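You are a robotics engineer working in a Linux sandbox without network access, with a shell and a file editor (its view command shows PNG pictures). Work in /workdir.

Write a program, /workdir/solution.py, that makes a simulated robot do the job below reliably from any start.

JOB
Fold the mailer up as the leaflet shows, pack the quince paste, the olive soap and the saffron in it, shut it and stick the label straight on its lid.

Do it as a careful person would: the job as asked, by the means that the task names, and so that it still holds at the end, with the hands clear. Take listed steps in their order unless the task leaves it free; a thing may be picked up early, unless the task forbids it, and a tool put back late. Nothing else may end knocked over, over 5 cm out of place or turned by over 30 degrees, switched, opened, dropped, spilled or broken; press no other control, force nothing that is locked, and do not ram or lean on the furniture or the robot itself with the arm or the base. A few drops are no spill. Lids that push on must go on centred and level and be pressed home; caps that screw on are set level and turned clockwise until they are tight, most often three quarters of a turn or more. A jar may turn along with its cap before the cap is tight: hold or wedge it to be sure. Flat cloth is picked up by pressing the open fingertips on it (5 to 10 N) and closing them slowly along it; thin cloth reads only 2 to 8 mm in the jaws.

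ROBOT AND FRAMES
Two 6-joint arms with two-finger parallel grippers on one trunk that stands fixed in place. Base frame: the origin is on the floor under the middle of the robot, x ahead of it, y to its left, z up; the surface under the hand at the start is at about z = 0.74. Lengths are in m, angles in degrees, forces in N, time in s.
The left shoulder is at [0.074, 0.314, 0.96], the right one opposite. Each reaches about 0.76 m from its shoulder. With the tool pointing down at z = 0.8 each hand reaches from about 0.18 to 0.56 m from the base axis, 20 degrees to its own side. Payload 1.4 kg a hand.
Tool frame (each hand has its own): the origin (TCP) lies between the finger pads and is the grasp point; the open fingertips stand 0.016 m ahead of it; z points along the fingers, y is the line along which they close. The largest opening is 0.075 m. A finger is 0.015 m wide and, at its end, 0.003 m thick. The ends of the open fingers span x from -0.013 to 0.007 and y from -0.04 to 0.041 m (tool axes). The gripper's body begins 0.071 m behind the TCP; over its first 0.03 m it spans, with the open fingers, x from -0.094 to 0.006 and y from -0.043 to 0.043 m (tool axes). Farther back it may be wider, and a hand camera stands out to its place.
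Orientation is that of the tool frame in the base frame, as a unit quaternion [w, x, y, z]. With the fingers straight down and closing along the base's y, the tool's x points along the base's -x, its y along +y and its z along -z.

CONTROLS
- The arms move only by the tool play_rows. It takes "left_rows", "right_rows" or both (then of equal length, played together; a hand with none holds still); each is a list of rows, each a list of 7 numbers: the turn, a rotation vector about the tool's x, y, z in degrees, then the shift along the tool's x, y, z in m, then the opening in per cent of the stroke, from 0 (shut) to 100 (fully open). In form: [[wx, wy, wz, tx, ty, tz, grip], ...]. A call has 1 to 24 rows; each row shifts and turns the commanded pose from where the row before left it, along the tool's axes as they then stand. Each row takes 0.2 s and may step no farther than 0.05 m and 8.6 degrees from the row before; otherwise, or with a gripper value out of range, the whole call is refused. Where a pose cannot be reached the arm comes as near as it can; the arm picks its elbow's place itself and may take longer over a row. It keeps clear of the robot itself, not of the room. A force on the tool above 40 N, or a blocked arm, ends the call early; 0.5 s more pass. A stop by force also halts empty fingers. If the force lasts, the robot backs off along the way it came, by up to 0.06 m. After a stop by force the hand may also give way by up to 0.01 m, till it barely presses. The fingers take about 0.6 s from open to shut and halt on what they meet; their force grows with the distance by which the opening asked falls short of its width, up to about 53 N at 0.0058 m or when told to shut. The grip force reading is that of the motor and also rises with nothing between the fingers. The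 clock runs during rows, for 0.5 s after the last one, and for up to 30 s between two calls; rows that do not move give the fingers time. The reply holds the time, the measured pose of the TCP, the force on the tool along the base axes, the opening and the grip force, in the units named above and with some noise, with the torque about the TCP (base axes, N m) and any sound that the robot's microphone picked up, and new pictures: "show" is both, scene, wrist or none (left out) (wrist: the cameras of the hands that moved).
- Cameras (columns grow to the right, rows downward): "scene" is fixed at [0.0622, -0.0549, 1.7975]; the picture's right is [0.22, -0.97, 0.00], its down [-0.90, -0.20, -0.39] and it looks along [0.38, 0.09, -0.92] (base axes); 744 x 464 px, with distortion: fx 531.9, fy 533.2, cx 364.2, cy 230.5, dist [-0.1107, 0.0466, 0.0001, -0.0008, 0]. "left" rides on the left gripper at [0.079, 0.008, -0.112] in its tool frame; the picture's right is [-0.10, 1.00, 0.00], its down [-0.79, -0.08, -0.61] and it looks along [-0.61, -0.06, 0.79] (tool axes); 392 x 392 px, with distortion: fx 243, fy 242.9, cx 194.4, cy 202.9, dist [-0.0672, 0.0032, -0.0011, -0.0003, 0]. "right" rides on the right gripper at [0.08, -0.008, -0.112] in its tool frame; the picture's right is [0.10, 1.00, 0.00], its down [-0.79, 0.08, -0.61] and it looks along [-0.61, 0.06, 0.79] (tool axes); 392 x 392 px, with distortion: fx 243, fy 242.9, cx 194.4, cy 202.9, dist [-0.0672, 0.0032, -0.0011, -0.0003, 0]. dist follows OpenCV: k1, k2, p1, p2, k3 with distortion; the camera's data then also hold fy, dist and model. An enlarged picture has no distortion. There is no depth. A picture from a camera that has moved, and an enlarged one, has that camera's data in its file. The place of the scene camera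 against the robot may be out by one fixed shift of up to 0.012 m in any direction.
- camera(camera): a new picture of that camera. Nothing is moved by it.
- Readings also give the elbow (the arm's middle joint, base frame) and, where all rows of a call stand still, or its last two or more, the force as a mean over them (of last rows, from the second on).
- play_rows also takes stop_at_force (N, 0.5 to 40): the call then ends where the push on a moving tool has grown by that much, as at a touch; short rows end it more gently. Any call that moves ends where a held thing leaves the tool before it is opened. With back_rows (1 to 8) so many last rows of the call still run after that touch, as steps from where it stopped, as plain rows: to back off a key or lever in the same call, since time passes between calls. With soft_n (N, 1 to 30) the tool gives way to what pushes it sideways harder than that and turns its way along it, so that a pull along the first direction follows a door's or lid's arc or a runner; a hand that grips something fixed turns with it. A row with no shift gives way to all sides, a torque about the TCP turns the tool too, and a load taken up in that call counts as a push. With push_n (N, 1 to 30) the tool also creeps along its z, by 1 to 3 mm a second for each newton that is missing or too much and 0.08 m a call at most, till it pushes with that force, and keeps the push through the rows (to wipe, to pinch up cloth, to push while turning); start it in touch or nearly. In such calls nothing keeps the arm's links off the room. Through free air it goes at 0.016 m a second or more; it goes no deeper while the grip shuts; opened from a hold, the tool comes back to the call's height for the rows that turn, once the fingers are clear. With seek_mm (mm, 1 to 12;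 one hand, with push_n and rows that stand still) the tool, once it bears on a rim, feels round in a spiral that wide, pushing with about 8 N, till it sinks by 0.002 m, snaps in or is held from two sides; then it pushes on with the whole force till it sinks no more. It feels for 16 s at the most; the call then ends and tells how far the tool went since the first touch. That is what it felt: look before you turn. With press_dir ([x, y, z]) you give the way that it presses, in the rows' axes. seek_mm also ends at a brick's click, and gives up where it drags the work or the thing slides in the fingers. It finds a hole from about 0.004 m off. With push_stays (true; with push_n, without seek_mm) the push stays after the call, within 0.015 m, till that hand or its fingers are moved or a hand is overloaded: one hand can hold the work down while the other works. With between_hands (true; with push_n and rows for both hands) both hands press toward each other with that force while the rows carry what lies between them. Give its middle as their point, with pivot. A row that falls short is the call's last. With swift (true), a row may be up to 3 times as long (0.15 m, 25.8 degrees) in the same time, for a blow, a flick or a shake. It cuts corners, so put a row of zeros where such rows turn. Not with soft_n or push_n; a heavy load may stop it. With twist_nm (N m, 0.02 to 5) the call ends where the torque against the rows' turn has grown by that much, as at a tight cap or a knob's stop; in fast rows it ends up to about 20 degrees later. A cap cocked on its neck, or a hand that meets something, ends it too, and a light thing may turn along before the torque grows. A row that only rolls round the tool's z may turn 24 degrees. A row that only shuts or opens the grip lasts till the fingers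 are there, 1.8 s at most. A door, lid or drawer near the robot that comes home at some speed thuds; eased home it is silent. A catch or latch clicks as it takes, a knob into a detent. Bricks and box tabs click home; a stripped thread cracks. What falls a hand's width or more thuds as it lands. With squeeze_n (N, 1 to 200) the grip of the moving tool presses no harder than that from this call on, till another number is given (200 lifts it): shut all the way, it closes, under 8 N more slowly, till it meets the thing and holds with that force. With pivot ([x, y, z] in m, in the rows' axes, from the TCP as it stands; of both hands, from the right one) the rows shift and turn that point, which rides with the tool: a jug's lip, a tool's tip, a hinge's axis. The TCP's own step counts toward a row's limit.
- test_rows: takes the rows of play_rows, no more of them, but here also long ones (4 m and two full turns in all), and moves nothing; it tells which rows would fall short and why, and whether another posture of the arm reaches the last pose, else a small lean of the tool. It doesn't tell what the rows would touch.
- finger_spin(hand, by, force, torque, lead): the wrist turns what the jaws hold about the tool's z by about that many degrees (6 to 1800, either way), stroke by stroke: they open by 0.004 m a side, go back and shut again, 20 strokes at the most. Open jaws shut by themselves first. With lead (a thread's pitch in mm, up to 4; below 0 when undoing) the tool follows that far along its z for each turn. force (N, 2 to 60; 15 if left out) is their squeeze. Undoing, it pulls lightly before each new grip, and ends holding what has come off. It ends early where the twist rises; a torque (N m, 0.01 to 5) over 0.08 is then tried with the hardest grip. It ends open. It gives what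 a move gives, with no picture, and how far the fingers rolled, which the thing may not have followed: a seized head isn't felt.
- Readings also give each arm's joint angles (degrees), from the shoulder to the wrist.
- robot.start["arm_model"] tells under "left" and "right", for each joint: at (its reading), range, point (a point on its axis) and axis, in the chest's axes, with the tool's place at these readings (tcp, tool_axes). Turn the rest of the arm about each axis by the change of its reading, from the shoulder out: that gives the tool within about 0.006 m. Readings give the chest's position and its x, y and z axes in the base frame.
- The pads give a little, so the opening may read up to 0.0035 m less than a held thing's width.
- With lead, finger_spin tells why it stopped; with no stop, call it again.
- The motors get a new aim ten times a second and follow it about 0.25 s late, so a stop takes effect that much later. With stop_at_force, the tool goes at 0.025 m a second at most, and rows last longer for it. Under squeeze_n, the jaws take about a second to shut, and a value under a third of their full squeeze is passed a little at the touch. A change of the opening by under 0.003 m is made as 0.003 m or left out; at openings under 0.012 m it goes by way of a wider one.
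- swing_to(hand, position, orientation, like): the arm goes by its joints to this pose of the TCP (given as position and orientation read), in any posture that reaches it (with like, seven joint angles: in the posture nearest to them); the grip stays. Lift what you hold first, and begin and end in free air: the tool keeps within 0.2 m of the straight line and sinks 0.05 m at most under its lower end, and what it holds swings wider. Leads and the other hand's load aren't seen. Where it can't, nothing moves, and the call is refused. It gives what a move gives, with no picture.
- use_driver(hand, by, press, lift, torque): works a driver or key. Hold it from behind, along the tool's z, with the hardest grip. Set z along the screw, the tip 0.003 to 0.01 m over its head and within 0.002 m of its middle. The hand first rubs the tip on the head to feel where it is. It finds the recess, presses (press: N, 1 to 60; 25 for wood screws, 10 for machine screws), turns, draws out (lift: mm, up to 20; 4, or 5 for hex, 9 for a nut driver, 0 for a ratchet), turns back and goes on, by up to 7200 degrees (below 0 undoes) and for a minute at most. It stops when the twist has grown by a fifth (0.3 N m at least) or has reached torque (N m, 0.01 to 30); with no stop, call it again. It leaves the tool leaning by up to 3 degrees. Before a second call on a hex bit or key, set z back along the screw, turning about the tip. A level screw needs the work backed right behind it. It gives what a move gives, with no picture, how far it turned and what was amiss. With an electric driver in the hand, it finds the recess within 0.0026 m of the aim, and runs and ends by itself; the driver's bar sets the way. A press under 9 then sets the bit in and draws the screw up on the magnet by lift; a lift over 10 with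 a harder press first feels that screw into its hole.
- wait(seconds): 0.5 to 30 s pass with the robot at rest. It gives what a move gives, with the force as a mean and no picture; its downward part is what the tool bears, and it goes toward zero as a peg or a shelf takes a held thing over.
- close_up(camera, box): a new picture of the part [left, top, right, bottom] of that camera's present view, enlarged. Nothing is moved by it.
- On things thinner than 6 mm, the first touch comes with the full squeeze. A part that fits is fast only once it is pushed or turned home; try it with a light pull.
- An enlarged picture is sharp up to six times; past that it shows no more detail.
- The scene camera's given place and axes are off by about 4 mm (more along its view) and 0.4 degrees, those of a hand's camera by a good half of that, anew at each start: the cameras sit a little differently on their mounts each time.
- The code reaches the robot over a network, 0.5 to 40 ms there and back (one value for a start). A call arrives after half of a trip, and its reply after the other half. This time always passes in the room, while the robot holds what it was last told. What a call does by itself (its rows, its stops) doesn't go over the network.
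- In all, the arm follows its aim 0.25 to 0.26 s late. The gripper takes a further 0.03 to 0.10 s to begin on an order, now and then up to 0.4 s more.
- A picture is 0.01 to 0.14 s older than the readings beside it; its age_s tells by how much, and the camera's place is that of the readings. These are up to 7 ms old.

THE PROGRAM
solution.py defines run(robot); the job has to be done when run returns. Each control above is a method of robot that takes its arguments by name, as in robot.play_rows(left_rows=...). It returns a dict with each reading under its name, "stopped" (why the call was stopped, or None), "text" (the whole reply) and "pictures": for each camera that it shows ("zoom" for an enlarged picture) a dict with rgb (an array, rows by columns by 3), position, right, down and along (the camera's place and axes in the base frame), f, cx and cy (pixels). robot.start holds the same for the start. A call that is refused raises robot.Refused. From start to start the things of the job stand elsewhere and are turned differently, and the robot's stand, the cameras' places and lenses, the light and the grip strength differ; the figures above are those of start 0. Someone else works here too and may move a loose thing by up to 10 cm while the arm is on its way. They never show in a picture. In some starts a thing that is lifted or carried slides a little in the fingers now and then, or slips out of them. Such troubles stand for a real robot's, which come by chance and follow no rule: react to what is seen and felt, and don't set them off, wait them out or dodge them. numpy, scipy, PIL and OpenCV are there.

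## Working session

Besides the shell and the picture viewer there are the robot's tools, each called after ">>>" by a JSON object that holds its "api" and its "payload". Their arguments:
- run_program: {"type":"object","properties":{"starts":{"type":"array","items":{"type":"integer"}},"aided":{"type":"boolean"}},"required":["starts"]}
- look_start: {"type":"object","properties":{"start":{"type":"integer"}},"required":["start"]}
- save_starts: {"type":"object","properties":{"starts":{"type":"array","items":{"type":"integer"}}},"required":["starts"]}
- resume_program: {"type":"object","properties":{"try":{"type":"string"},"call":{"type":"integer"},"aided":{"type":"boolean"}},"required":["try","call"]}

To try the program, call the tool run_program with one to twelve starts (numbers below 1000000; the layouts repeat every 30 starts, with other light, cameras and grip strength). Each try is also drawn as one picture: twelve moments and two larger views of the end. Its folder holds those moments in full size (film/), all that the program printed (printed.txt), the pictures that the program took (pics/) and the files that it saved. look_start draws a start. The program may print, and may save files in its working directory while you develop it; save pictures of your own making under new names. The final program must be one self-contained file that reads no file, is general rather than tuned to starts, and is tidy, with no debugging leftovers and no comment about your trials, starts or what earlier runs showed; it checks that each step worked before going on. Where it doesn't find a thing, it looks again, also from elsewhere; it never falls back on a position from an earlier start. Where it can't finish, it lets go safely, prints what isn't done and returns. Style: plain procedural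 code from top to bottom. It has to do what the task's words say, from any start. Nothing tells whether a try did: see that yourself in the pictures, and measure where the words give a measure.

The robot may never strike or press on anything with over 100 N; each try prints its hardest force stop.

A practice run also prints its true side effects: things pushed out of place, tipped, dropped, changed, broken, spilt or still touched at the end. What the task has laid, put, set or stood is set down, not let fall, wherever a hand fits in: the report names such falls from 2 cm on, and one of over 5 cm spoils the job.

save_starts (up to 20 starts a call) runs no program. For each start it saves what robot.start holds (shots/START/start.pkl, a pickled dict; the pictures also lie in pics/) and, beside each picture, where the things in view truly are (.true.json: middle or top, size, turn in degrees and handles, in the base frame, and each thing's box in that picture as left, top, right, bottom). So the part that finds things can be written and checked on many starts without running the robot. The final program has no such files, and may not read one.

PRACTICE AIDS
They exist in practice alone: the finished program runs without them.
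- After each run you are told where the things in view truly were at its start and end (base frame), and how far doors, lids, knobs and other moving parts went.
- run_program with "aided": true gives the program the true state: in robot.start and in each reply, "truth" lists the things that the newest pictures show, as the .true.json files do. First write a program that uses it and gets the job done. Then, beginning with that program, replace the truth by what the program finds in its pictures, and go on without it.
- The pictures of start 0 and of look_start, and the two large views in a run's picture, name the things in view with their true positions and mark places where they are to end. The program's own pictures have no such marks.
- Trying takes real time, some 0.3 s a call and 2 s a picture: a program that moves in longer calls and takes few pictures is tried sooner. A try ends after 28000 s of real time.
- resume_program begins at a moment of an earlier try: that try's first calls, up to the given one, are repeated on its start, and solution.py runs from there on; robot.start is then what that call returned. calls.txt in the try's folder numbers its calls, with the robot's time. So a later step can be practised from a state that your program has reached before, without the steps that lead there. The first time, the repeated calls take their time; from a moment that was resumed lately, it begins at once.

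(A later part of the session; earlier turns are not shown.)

>>> {"api": "run_program", "payload": {"starts": [2,28,19], "aided": true}}

```text
start 2: the program ran to its end; ended at 95 s after 69 calls; force stops 0; side effects: parcel saffron was dropped, not set down; saffron was let fall 8 cm into its place; picture: runs/075_start2/film.png
truly, at the start (base frame, m): mailer middle [0.399, 0.12, 0.741], turned -80.0 degrees; quince paste middle [0.583, 0.336, 0.749], turned 77.0 degrees; mailer inside top [0.403, 0.12, 0.743], turned -80.0 degrees; olive soap middle [0.395, 0.443, 0.749], turned 170.0 degrees; saffron middle [0.289, -0.078, 0.748], turned 166.0 degrees; label middle [0.568, -0.28, 0.815], turned -63.0 degrees; mailer left front ear middle [0.295, 0.216, 0.741], turned to -0.0 degrees (shut 90.0, open 0.0); mailer left outer wall middle [0.376, 0.244, 0.741], turned to -0.0 degrees (shut 90.0, open 0.0); mailer left wall top middle [0.37, 0.279, 0.741], turned to 0.0 degrees (shut 90.0, open 0.0); mailer left inner wall middle [0.364, 0.313, 0.741], turned to 0.0 degrees (shut 90.0, open 0.0); mailer front wall middle [0.314, 0.104, 0.741], turned to 0.0 degrees (shut 90.0, open 0.0); mailer left back ear middle [0.462, 0.247, 0.741], turned to 0.0 degrees (shut 90.0, open 0.0); mailer right front ear middle [0.336, -0.008, 0.741], turned to -0.0 degrees (shut 90.0, open 0.0); mailer back wall middle [0.484, 0.135, 0.741], turned to -0.0 degrees (shut 90.0, open 0.0); mailer right wall top middle [0.428, -0.04, 0.741], turned to 0.0 degrees (shut 90.0, open 0.0); mailer right inner wall middle [0.435, -0.074, 0.741], turned to 0.0 degrees (shut 90.0, open 0.0)
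truly, at the end (base frame, m): mailer middle [0.399, 0.12, 0.741], turned -80.0 degrees; quince paste middle [0.485, 0.498, 0.749], turned 84.0 degrees; mailer inside top [0.403, 0.12, 0.743], turned -80.0 degrees; olive soap middle [0.387, 0.499, 0.749], turned -150.0 degrees; saffron middle [0.274, -0.1, 0.758], turned 157.0 degrees; label middle [0.568, -0.28, 0.815], turned -63.0 degrees; mailer right front ear middle [0.336, -0.008, 0.741], turned to -0.0 degrees (shut 90.0, open 0.0); mailer right wall top middle [0.428, -0.04, 0.741], turned to 0.0 degrees (shut 90.0, open 0.0); mailer right inner wall middle [0.435, -0.074, 0.741], turned to 0.0 degrees (shut 90.0, open 0.0); mailer right outer wall middle [0.422, -0.004, 0.741], turned to -0.0 degrees (shut 90.0, open 0.0); mailer front wall middle [0.314, 0.104, 0.741], turned to 0.0 degrees (shut 90.0, open 0.0); mailer right back ear middle [0.503, 0.023, 0.741], turned to 0.0 degrees (shut 90.0, open 0.0); mailer back wall middle [0.484, 0.135, 0.741], turned to -0.0 degrees (shut 90.0, open 0.0); mailer left front ear middle [0.295, 0.216, 0.741], turned to -0.0 degrees (shut 90.0, open 0.0); mailer left inner wall middle [0.364, 0.313, 0.741], turned to 0.0 degrees (shut 90.0, open 0.0); mailer right lid wing middle [0.587, 0.046, 0.741], turned to 0.0 degrees (shut 90.0, open 0.0)
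truly, parts that move: mailer left front ear turns from 90 (shut) to 0 (open) degrees: -0 at the start, -0 to -0 on the way, -0 at the end; mailer left outer wall turns from 90 (shut) to 0 (open) degrees: -0 at the start, -0 to -0 on the way, -0 at the end; mailer left wall top turns from 90 (shut) to 0 (open) degrees: 0 at the start, 0 to 0 on the way, 0 at the end; mailer left inner wall turns from 90 (shut) to 0 (open) degrees: 0 at the start, 0 to 0 on the way, 0 at the end; mailer front wall turns from 90 (shut) to 0 (open) degrees: 0 at the start, 0 to 0 on the way, 0 at the end; mailer left back ear turns from 90 (shut) to 0 (open) degrees: 0 at the start, 0 to 0 on the way, 0 at the end; mailer right front ear turns from 90 (shut) to 0 (open) degrees: -0 at the start, -0 to -0 on the way, -0 at the end; mailer back wall turns from 90 (shut) to 0 (open) degrees: -0 at the start, -0 to -0 on the way, -0 at the end

start 28: the program ran to its end; ended at 175 s after 104 calls; force stops 0; side effects: none; picture: runs/075_start28/film.png
truly, at the start (base frame, m): mailer middle [0.433, 0.012, 0.741], turned -95.0 degrees; quince paste middle [0.449, 0.293, 0.749], turned 173.0 degrees; mailer inside top [0.437, 0.012, 0.743], turned -95.0 degrees; olive soap middle [0.544, 0.355, 0.749], turned -106.0 degrees; saffron middle [0.357, -0.366, 0.748], turned -146.0 degrees; label middle [0.524, -0.251, 0.815], turned -105.0 degrees; mailer left front ear middle [0.358, 0.133, 0.741], turned to -0.0 degrees (shut 90.0, open 0.0); mailer front wall middle [0.347, 0.02, 0.741], turned to 0.0 degrees (shut 90.0, open 0.0); mailer left outer wall middle [0.444, 0.138, 0.741], turned to -0.0 degrees (shut 90.0, open 0.0); mailer right front ear middle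 [0.338, -0.094, 0.741], turned to -0.0 degrees (shut 90.0, open 0.0); mailer left wall top middle [0.447, 0.174, 0.741], turned to 0.0 degrees (shut 90.0, open 0.0); mailer left inner wall middle [0.45, 0.209, 0.741], turned to 0.0 degrees (shut 90.0, open 0.0); mailer right outer wall middle [0.422, -0.113, 0.741], turned to -0.0 degrees (shut 90.0, open 0.0); mailer right wall top middle [0.418, -0.149, 0.741], turned to 0.0 degrees (shut 90.0, open 0.0); mailer left back ear middle [0.527, 0.118, 0.741], turned to 0.0 degrees (shut 90.0, open 0.0); mailer right inner wall middle [0.415, -0.184, 0.741], turned to 0.0 degrees (shut 90.0, open 0.0)
truly, at the end (base frame, m): mailer middle [0.429, 0.103, 0.742], turned -5.0 degrees; quince paste middle [0.503, 0.493, 0.749], turned -96.0 degrees; mailer inside top [0.43, 0.107, 0.743], turned -5.0 degrees; olive soap middle [0.4, 0.489, 0.749], turned -150.0 degrees; saffron middle [0.357, -0.366, 0.748], turned -146.0 degrees; label middle [0.524, -0.251, 0.815], turned -105.0 degrees; mailer left lid wing middle [0.337, 0.282, 0.742], turned to 0.0 degrees (shut 90.0, open 0.0); mailer tuck flap middle [0.449, 0.354, 0.742], turned to 0.0 degrees (shut 90.0, open 0.0); mailer lid middle [0.443, 0.274, 0.742], turned to 0.0 degrees (shut 90.0, open 0.0); mailer left back ear middle [0.323, 0.196, 0.742], turned to 0.0 degrees (shut 90.0, open 0.0); mailer back wall middle [0.436, 0.189, 0.742], turned to -0.0 degrees (shut 90.0, open 0.0); mailer left inner wall middle [0.233, 0.118, 0.742], turned to 0.0 degrees (shut 90.0, open 0.0); mailer left wall top middle [0.268, 0.115, 0.742], turned to 0.1 degrees (shut 90.0, open 0.0); label feeder middle [0.564, -0.262, 0.777], turned -105.0 degrees; mailer left outer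 wall middle [0.304, 0.113, 0.742], turned to 0.0 degrees (shut 90.0, open 0.0)
truly, parts that move: mailer left front ear turns from 90 (shut) to 0 (open) degrees: -0 at the start, -0 to 0.1 on the way, 0.1 at the end; mailer front wall turns from 90 (shut) to 0 (open) degrees: 0 at the start, 0 to 0.1 on the way, 0 at the end; mailer left outer wall turns from 90 (shut) to 0 (open) degrees: -0 at the start, -0 to -0 on the way, 0 at the end; mailer right front ear turns from 90 (shut) to 0 (open) degrees: -0 at the start, -0 to -0 on the way, 0 at the end; mailer left wall top turns from 90 (shut) to 0 (open) degrees: 0 at the start, 0 to 0.1 on the way, 0.1 at the end; mailer left inner wall turns from 90 (shut) to 0 (open) degrees: 0 at the start, 0 to 0 on the way, 0 at the end; mailer right outer wall turns from 90 (shut) to 0 (open) degrees: -0 at the start, -0 to -0 on the way, 0 at the end; mailer right wall top turns from 90 (shut) to 0 (open) degrees: 0 at the start, 0 to 0 on the way, 0 at the end

start 19: the program ran to its end; ended at 205 s after 118 calls; force stops 0; side effects: none; picture: runs/075_start19/film.png
truly, at the start (base frame, m): mailer middle [0.445, 0.057, 0.741], turned -102.0 degrees; quince paste middle [0.455, 0.404, 0.749], turned -130.0 degrees; mailer inside top [0.449, 0.057, 0.743], turned -102.0 degrees; olive soap middle [0.69, 0.205, 0.749], turned -26.0 degrees; saffron middle [0.705, -0.121, 0.748], turned 51.0 degrees; label middle [0.513, -0.293, 0.815], turned -74.0 degrees; mailer right inner wall middle [0.404, -0.135, 0.741], turned to 0.0 degrees (shut 90.0, open 0.0); mailer right front ear middle [0.338, -0.036, 0.741], turned to -0.0 degrees (shut 90.0, open 0.0); mailer right wall top middle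 [0.411, -0.101, 0.741], turned to 0.0 degrees (shut 90.0, open 0.0); mailer right outer wall middle [0.419, -0.066, 0.741], turned to -0.0 degrees (shut 90.0, open 0.0); mailer left front ear middle [0.386, 0.187, 0.741], turned to -0.0 degrees (shut 90.0, open 0.0); mailer front wall middle [0.361, 0.076, 0.741], turned to 0.0 degrees (shut 90.0, open 0.0); mailer right back ear middle [0.504, -0.072, 0.741], turned to 0.0 degrees (shut 90.0, open 0.0); mailer left outer wall middle [0.472, 0.181, 0.741], turned to -0.0 degrees (shut 90.0, open 0.0); mailer left wall top middle [0.479, 0.216, 0.741], turned to 0.0 degrees (shut 90.0, open 0.0); mailer left inner wall middle [0.487, 0.25, 0.741], turned to 0.0 degrees (shut 90.0, open 0.0)
truly, at the end (base frame, m): mailer middle [0.416, 0.102, 0.742], turned -3.0 degrees; quince paste middle [0.482, 0.491, 0.749], turned -96.0 degrees; mailer inside top [0.416, 0.106, 0.743], turned -3.0 degrees; olive soap middle [0.381, 0.495, 0.749], turned 31.0 degrees; saffron middle [0.387, -0.213, 0.748], turned 75.0 degrees; label middle [0.513, -0.293, 0.815], turned -74.0 degrees; mailer left lid wing middle [0.32, 0.279, 0.742], turned to 0.0 degrees (shut 90.0, open 0.0); mailer tuck flap middle [0.431, 0.354, 0.742], turned to 0.0 degrees (shut 90.0, open 0.0); mailer lid middle [0.426, 0.273, 0.742], turned to 0.0 degrees (shut 90.0, open 0.0); mailer left back ear middle [0.307, 0.194, 0.742], turned to 0.0 degrees (shut 90.0, open 0.0); mailer back wall middle [0.421, 0.189, 0.742], turned to -0.0 degrees (shut 90.0, open 0.0); mailer left inner wall middle [0.219, 0.114, 0.741], turned to 0.0 degrees (shut 90.0, open 0.0); mailer left wall top middle [0.254, 0.112, 0.741], turned to 0.0 degrees (shut 90.0, open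 0.0); label feeder middle [0.553, -0.281, 0.777], turned -74.0 degrees; mailer right lid wing middle [0.532, 0.267, 0.742], turned to 0.0 degrees (shut 90.0, open 0.0)
truly, parts that move: mailer right inner wall turns from 90 (shut) to 0 (open) degrees: 0 at the start, 0 to 0 on the way, 0 at the end; mailer right front ear turns from 90 (shut) to 0 (open) degrees: -0 at the start, -0 to -0 on the way, 0 at the end; mailer right wall top turns from 90 (shut) to 0 (open) degrees: 0 at the start, 0 to 0 on the way, 0 at the end; mailer right outer wall turns from 90 (shut) to 0 (open) degrees: -0 at the start, -0 to -0 on the way, 0 at the end; mailer left front ear turns from 90 (shut) to 0 (open) degrees: -0 at the start, -0 to -0 on the way, 0 at the end; mailer front wall turns from 90 (shut) to 0 (open) degrees: 0 at the start, 0 to 0 on the way, -0 at the end; mailer right back ear turns from 90 (shut) to 0 (open) degrees: 0 at the start, 0 to 0.1 on the way, 0.1 at the end; mailer left outer wall turns from 90 (shut) to 0 (open) degrees: -0 at the start, -0 to -0 on the way, -0 at the end
```

```bash
cd /workdir; for d in $(ls -d runs/* | tail -3); do echo $d; ls -l --time-style=full-iso $d/log.txt | cut -c30-70; cat $d/log.txt | cut -c1-200; done
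```

```text
runs/075_start19
 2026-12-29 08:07:00.494918482 +0000 runs
== 0 survey @0 0s real 0s cpu 1s
.sight(left) @3-12 19s 3 views miss[0.9 0.7 0.4] err[-0.1 -2.3  2.6  1.3 -0.4  0.8] [14. -3.  2.]
.sight(right) @12-21 35s 3 views miss[1.  0.9 1.2] err[ 0.3 -1.6  1.3  3.1  1.9  0.4] [17.  5. -2.]
== 1 clear_table @21 35s real 40s cpu 3s
.find(label) @21-23 35s (511,-292,-74.2) off[-1.6,0.3,-0.3]
.find(olive soap) @23-25 35s (686,205,154.7) off[-0.5,-0.9,-179.4]
.find(quince paste) @25-27 35s (452,400,51.7) off[2.7,1.9,-178.4]
.find(saffron) @27-29 35s (703,-120,51.7) off[0.7,0.3,0.6]
..pick(olive soap,left,180,45,0) @29-34 49s True (684,205,-25.9) in box[-195.1,205.9,76.0] z0.852 t1
..find(olive soap) @40-42 60s (378,489,30.4) off[-2.5,-5.4,-0.8]
.set_aside(olive soap) @29-42 60s True (378,494,31.1) in box[-415.1,-153.7,133.0] z0.749 t0
..pick(quince paste,left,0,20,0) @42-47 70s True (452,402,-130.9) in box[-339.5,-61.9,-29.0] z0.86 t0
..find(quince paste) @53-55 80s (478,487,84.0) off[4.0,-0.4,179.9]
.set_aside(quince paste) @42-55 80s True (479,491,-95.9) in box[-432.2,-54.0,6.0] z0.749 t0
..pick(saffron,right,270,55,15) @55-61 94s True (705,-124,67.1) in box[122.6,293.9,169.0] z0.852 t1
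..find(saffron) @67-69 105s (387,-212,75.7) off[1.6,-1.2,0.6]
.set_aside(saffron) @55-69 105s True (385,-214,75.1) in box[276.2,-0.6,177.0] z0.748 t0
== 2 lay_out @69 105s real 132s cpu 7s
.drag((410,100,-53.9)) @72-77 124s M(420,103,-62.9) t0 mine[51.4,-0.4,-39.0] 
.drag((410,100,-14.9)) @79-84 140s M(419,111,-24.9) t0 mine[4.4,-7.8,-38.0] 
.drag((410,100,0.0)) @86-91 157s M(415,104,-7.9) t0 mine[3.6,6.6,-16.9] 
.drag((410,100,0.0)) @93-98 173s M(414,102,-2.9) t0 mine[1.2,1.7,-5.3] 
.sight(left) @100-109 187s 6 views miss[2.1 2.2 1.3 1.7 1.1 1.4] err[-0.5 -1.   2.1  0.8 -0.7  0.3] [11. -3.  6.]
.sight(right) @109-118 204s 6 views miss[1.  1.5 1.4 1.9 1.2 1.3] err[ 0.4 -1.   0.8  3.1  1.8  0.4] [16.  3. -2.]
== end @118 204s real 256s cpu 13s M(414,102,-2.9) t0 mine[-0.2,-0.7,-0.3] 
runs/075_start2
 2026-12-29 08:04:43.494911933 +0000 runs
== 0 survey @0 0s real 0s cpu 1s
.sight(left) @3-12 18s 3 views miss[0.9 0.8 0.9] err[ 0.1 -1.6  2.6  1.1  0.9 -2. ] [ 10. -12.   5.]
.sight(right) @12-21 35s 3 views miss[1.5 1.4 1.4] err[-0.2 -2.4  2.1  4.2 -0.4 -2.3] [19. -1. -4.]
== 1 clear_table @21 35s real 41s cpu 3s
.find(label) @21-23 35s (561,-285,-63.4) off[-3.3,-3.5,-1.0]
.find(olive soap) @23-25 35s (387,433,168.0) off[-2.8,1.3,-2.6]
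.find(quince paste) @25-27 35s (575,328,77.0) off[-1.0,-1.4,-0.6]
.find(saffron) @27-29 35s (284,-85,165.5) off[0.9,-2.0,-1.1]
..pick(olive soap,left,180,20,0) @29-33 43s False (328,443,170.6) in box[-337.5,-2.4,-110.0] z0.749 t0
..find(olive soap) @33-35 43s (330,442,168.0) off[-2.6,0.7,-2.6]
.set_aside(olive soap) @29-35 43s True (328,443,170.6) in box[-337.5,-2.4,-110.0] z0.749 t0
..pick(olive soap,left,180,20,0) @35-40 53s True (325,441,169.6) in box[-336.1,-5.7,-111.0] z0.865 t0
..find(olive soap) @46-48 62s (379,489,32.2) off[-1.7,2.6,-178.3]
.set_aside(olive soap) @35-48 62s True (376,491,-149.4) in box[-375.3,54.0,-70.0] z0.749 t0
..pick(quince paste,left,0,20,0) @48-53 73s True (572,329,77.6) in box[-180.1,216.6,157.0] z0.861 t0
..find(quince paste) @59-61 83s (477,489,82.7) off[-1.1,-3.1,-1.8]
.set_aside(quince paste) @48-61 83s True (474,491,84.6) in box[-357.3,150.3,164.0] z0.749 t0
..pick(saffron,right,270,20,0) @61-66 TROUBLE stopped in row 6 (right hand): the held thing left the tool; the commanded pose is now the measured one M(392,112,-79.4) t0 mine[0.0,0.0,-0.0] 
.set_aside(saffron) @61-66 TROUBLE stopped in row 6 (right hand): the held thing left the tool; the commanded pose is now the measured one M(392,112,-79.4) t0 mine[0.0,0.0,-0.0] 
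TROUBLE stopped in row 6 (right hand): the held thing left the tool; the commanded pose is now the measured one ['clear_table:943', '<genexpr>:943', 'set_aside:925', 'pick:903', 'go:402', 'drive:393']
== end @69 95s real 119s cpu 5s M(392,112,-79.4) t0 mine[0.0,0.0,-0.0] 
runs/075_start28
 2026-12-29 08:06:34.202917225 +0000 runs
== 0 survey @0 0s real 0s cpu 1s
.sight(left) @3-12 19s 3 views miss[1.4 0.8 0.5] err[ 0.1 -1.2 -0.2 -0.9  3.2  1.9] [-27.  -8.  -3.]
.sight(right) @12-21 34s 3 views miss[1.1 1.2 0.6] err[ 0.2 -1.8  1.6 -1.1  2.  -1.1] [-18.   6.   1.]
== 1 clear_table @21 34s real 41s cpu 3s
.find(label) @21-23 34s (505,-249,-104.3) off[-1.5,0.1,0.4]
.find(olive soap) @23-25 34s (522,355,73.9) off[0.4,1.2,179.6]
.find(quince paste) @25-27 34s (428,292,172.4) off[-1.8,1.6,-0.9]
.find(saffron) @27-29 34s (339,-365,33.8) off[-1.4,-0.7,179.5]
..pick(olive soap,left,0,20,0) @29-34 46s True (517,358,-104.7) in box[-353.0,76.5,-10.0] z0.859 t1
..find(olive soap) @40-42 56s (378,484,37.2) off[1.3,5.2,-173.1]
.set_aside(olive soap) @29-42 56s True (377,489,-149.7) in box[-472.3,-74.4,-55.0] z0.749 t0
..pick(quince paste,left,180,20,0) @42-47 66s True (428,294,173.3) in box[-282.4,-7.6,-92.0] z0.861 t0
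..find(quince paste) @53-55 77s (481,489,83.2) off[4.1,1.8,178.9]
.set_aside(quince paste) @42-55 77s True (479,494,-95.7) in box[-485.3,27.8,-1.0] z0.749 t0
== 2 lay_out @55 77s real 98s cpu 5s
.drag((380,120,-46.7)) @58-63 94s M(382,116,-52.7) t0 mine[101.1,-38.6,-42.0] 
.drag((410,100,-5.1)) @65-70 112s M(409,112,-19.7) t0 mine[-25.4,-6.7,-33.4] 
.drag((410,100,0.0)) @72-77 128s M(409,102,-6.7) t0 mine[-0.5,8.1,-12.7] 
.drag((410,100,0.0)) @79-84 144s M(408,103,-4.7) t0 mine[1.7,-2.9,-2.1] 
.sight(left) @86-95 158s 6 views miss[1.7 0.8 0.8 0.8 0.9 1.4] err[ 0.3 -0.9  0.8 -2.2  3.1  2.1] [-25.  -8.   3.]
.sight(right) @95-104 175s 6 views miss[1.4 2.  1.2 2.8 2.4 1.4] err[ 0.5 -1.3  1.9 -1.8  2.  -0.7] [-17.   2.   4.]
== end @104 175s real 229s cpu 11s M(408,103,-4.7) t0 mine[0.9,-2.7,0.4] 
```

```bash
cd /workdir; tail -12 runs/075_start2/calls_log.txt | cut -c1-220; tail -8 runs/075_start2/calls.txt | cut -c1-300; grep -n "pick" runs/075_start19/calls_log.txt | cut -c1-130 | head -20; ls runs/075_start2/film runs/075_start2/pics | tail -24
```

```text
53 73s pick:903 |l p[-179,225,115] e[0,0,1] F[-1,-1,-1] g47 |M(392,112,-79.4) t0 mine[0.0,0.0,-0.0] 
54 75s set_aside:926 |l p[-358,155,114] e[0,-1,-1] F[-1,6,0] g47 |M(392,112,-79.4) t0 mine[0.0,0.0,-0.0] 
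55 76s set_aside:927 |l p[-357,153,18] e[1,-3,-2] F[0,2,1] g47 |M(392,112,-79.4) t0 mine[0.0,0.0,-0.0] 
56 78s set_down:913 |l p[-359,152,4] e[-1,-4,-1] F[-1,-1,2] g47 |M(392,112,-79.4) t0 mine[0.0,0.0,-0.0] 
57 79s set_down:915 |l p[-359,152,4] e[-1,-4,-1] F[0,0,1] g54 |M(392,112,-79.4) t0 mine[0.0,0.0,-0.0] 
58 81s set_aside:929 |l p[-360,156,105] e[-2,0,0] F[-1,-1,-3] g54 |M(392,112,-79.4) t0 mine[0.0,0.0,-0.0] 
59 83s set_aside:930 |l p[-393,-101,232] e[0,0,4] F[-1,3,1] g54 |M(392,112,-79.4) t0 mine[0.0,0.0,-0.0] 
62 88s pick:896 |r p[170,-142,63] e[-2,0,-1] F[0,0,1] g75 |M(392,112,-79.4) t0 mine[0.0,0.0,-0.0] 
64 90s pick:899 |r p[169,-146,3] e[-1,-2,-1] F[0,0,2] g75 |M(392,112,-79.4) t0 mine[0.0,0.0,-0.0] 
65 93s pick:900 |r p[169,-146,2] e[-1,-2,-3] F[0,0,1] g52 |M(392,112,-79.4) t0 mine[0.0,0.0,-0.0] 
66 95s pick:903 |r p[169,-145,116] e[0,-1,2] F[-1,2,-2] g48 |M(392,112,-79.4) t0 mine[0.0,0.0,-0.0] 
  !! 66 pick:903 stopped in row 6 (right hand): the held thing left the tool; the commanded pose is now the measured one  
62 88.1 s play_rows
63 88.1 s camera
64 90.1 s play_rows
65 93.1 s play_rows
66 94.9 s play_rows
67 95.0 s close_up
68 95.0 s camera
69 95.1 s camera
10:30 42s pick:896 |l p[-192,211,66] e[2,-1,-1] F[0,-4,2] g65 |M(443,57,-101.9) t0 mine[-0.0,-0.0,0.0] 
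11:32 44s pick:899 |l p[-189,221,8] e[0,1,1] F[-1,0,2] g65 |M(443,57,-101.9) t0 mine[-0.0,-0.0,0.0] 
12:33 47s pick:900 |l p[-189,220,7] e[1,0,0] F[1,-5,2] g40 |M(443,57,-101.9) t0 mine[-0.0,-0.0,0.0] 
13:34 49s pick:903 |l p[-187,218,111] e[2,-2,-6] F[0,-5,-2] g40 |M(443,57,-101.9) t0 mine[-0.0,-0.0,0.0] 
20:43 63s pick:896 |l p[-339,-62,64] e[1,-1,0] F[-1,0,2] g73 |M(443,57,-101.9) t0 mine[-0.0,-0.0,0.0] 
21:45 65s pick:899 |l p[-339,-61,4] e[1,-1,-1] F[0,0,3] g73 |M(443,57,-101.9) t0 mine[-0.0,-0.0,0.0] 
22:46 68s pick:900 |l p[-339,-60,4] e[0,-1,0] F[0,-1,2] g47 |M(443,57,-101.9) t0 mine[-0.0,-0.0,0.0] 
23:47 70s pick:903 |l p[-338,-60,114] e[2,-1,-1] F[-1,1,-2] g47 |M(443,57,-101.9) t0 mine[-0.0,-0.0,0.0] 
30:56 86s pick:896 |r p[118,295,70] e[-2,-2,3] F[2,-3,2] g75 |M(443,57,-101.9) t0 mine[-0.0,-0.0,0.0] 
31:57 87s pick:896 |r p[118,295,70] e[-2,-2,3] F[-1,0,2] g75 |M(443,57,-101.9) t0 mine[-0.0,-0.0,0.0] 
32:59 89s pick:899 |r p[117,299,8] e[-3,-1,0] F[3,-5,1] g75 |M(443,57,-101.9) t0 mine[-0.0,-0.0,0.0] 
33:60 92s pick:900 |r p[116,302,9] e[-3,2,2] F[0,-2,1] g52 |M(443,57,-101.9) t0 mine[-0.0,-0.0,0.0] 
34:61 94s pick:903 |r p[119,298,116] e[-1,-2,-2] F[3,-2,-3] g52 |M(443,57,-101.9) t0 mine[-0.0,-0.0,0.0] 
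040_zoom.json
040_zoom.png
041_zoom.json
041_zoom.png
044_left.json
044_left.png
056_zoom.json
056_zoom.png
057_zoom.json
057_zoom.png
060_left.json
060_left.png
073_zoom.json
073_zoom.png
074_zoom.json
074_zoom.png
076_right.json
076_right.png
081_zoom.json
081_zoom.png
082_left.json
082_left.png
083_right.json
083_right.png
```

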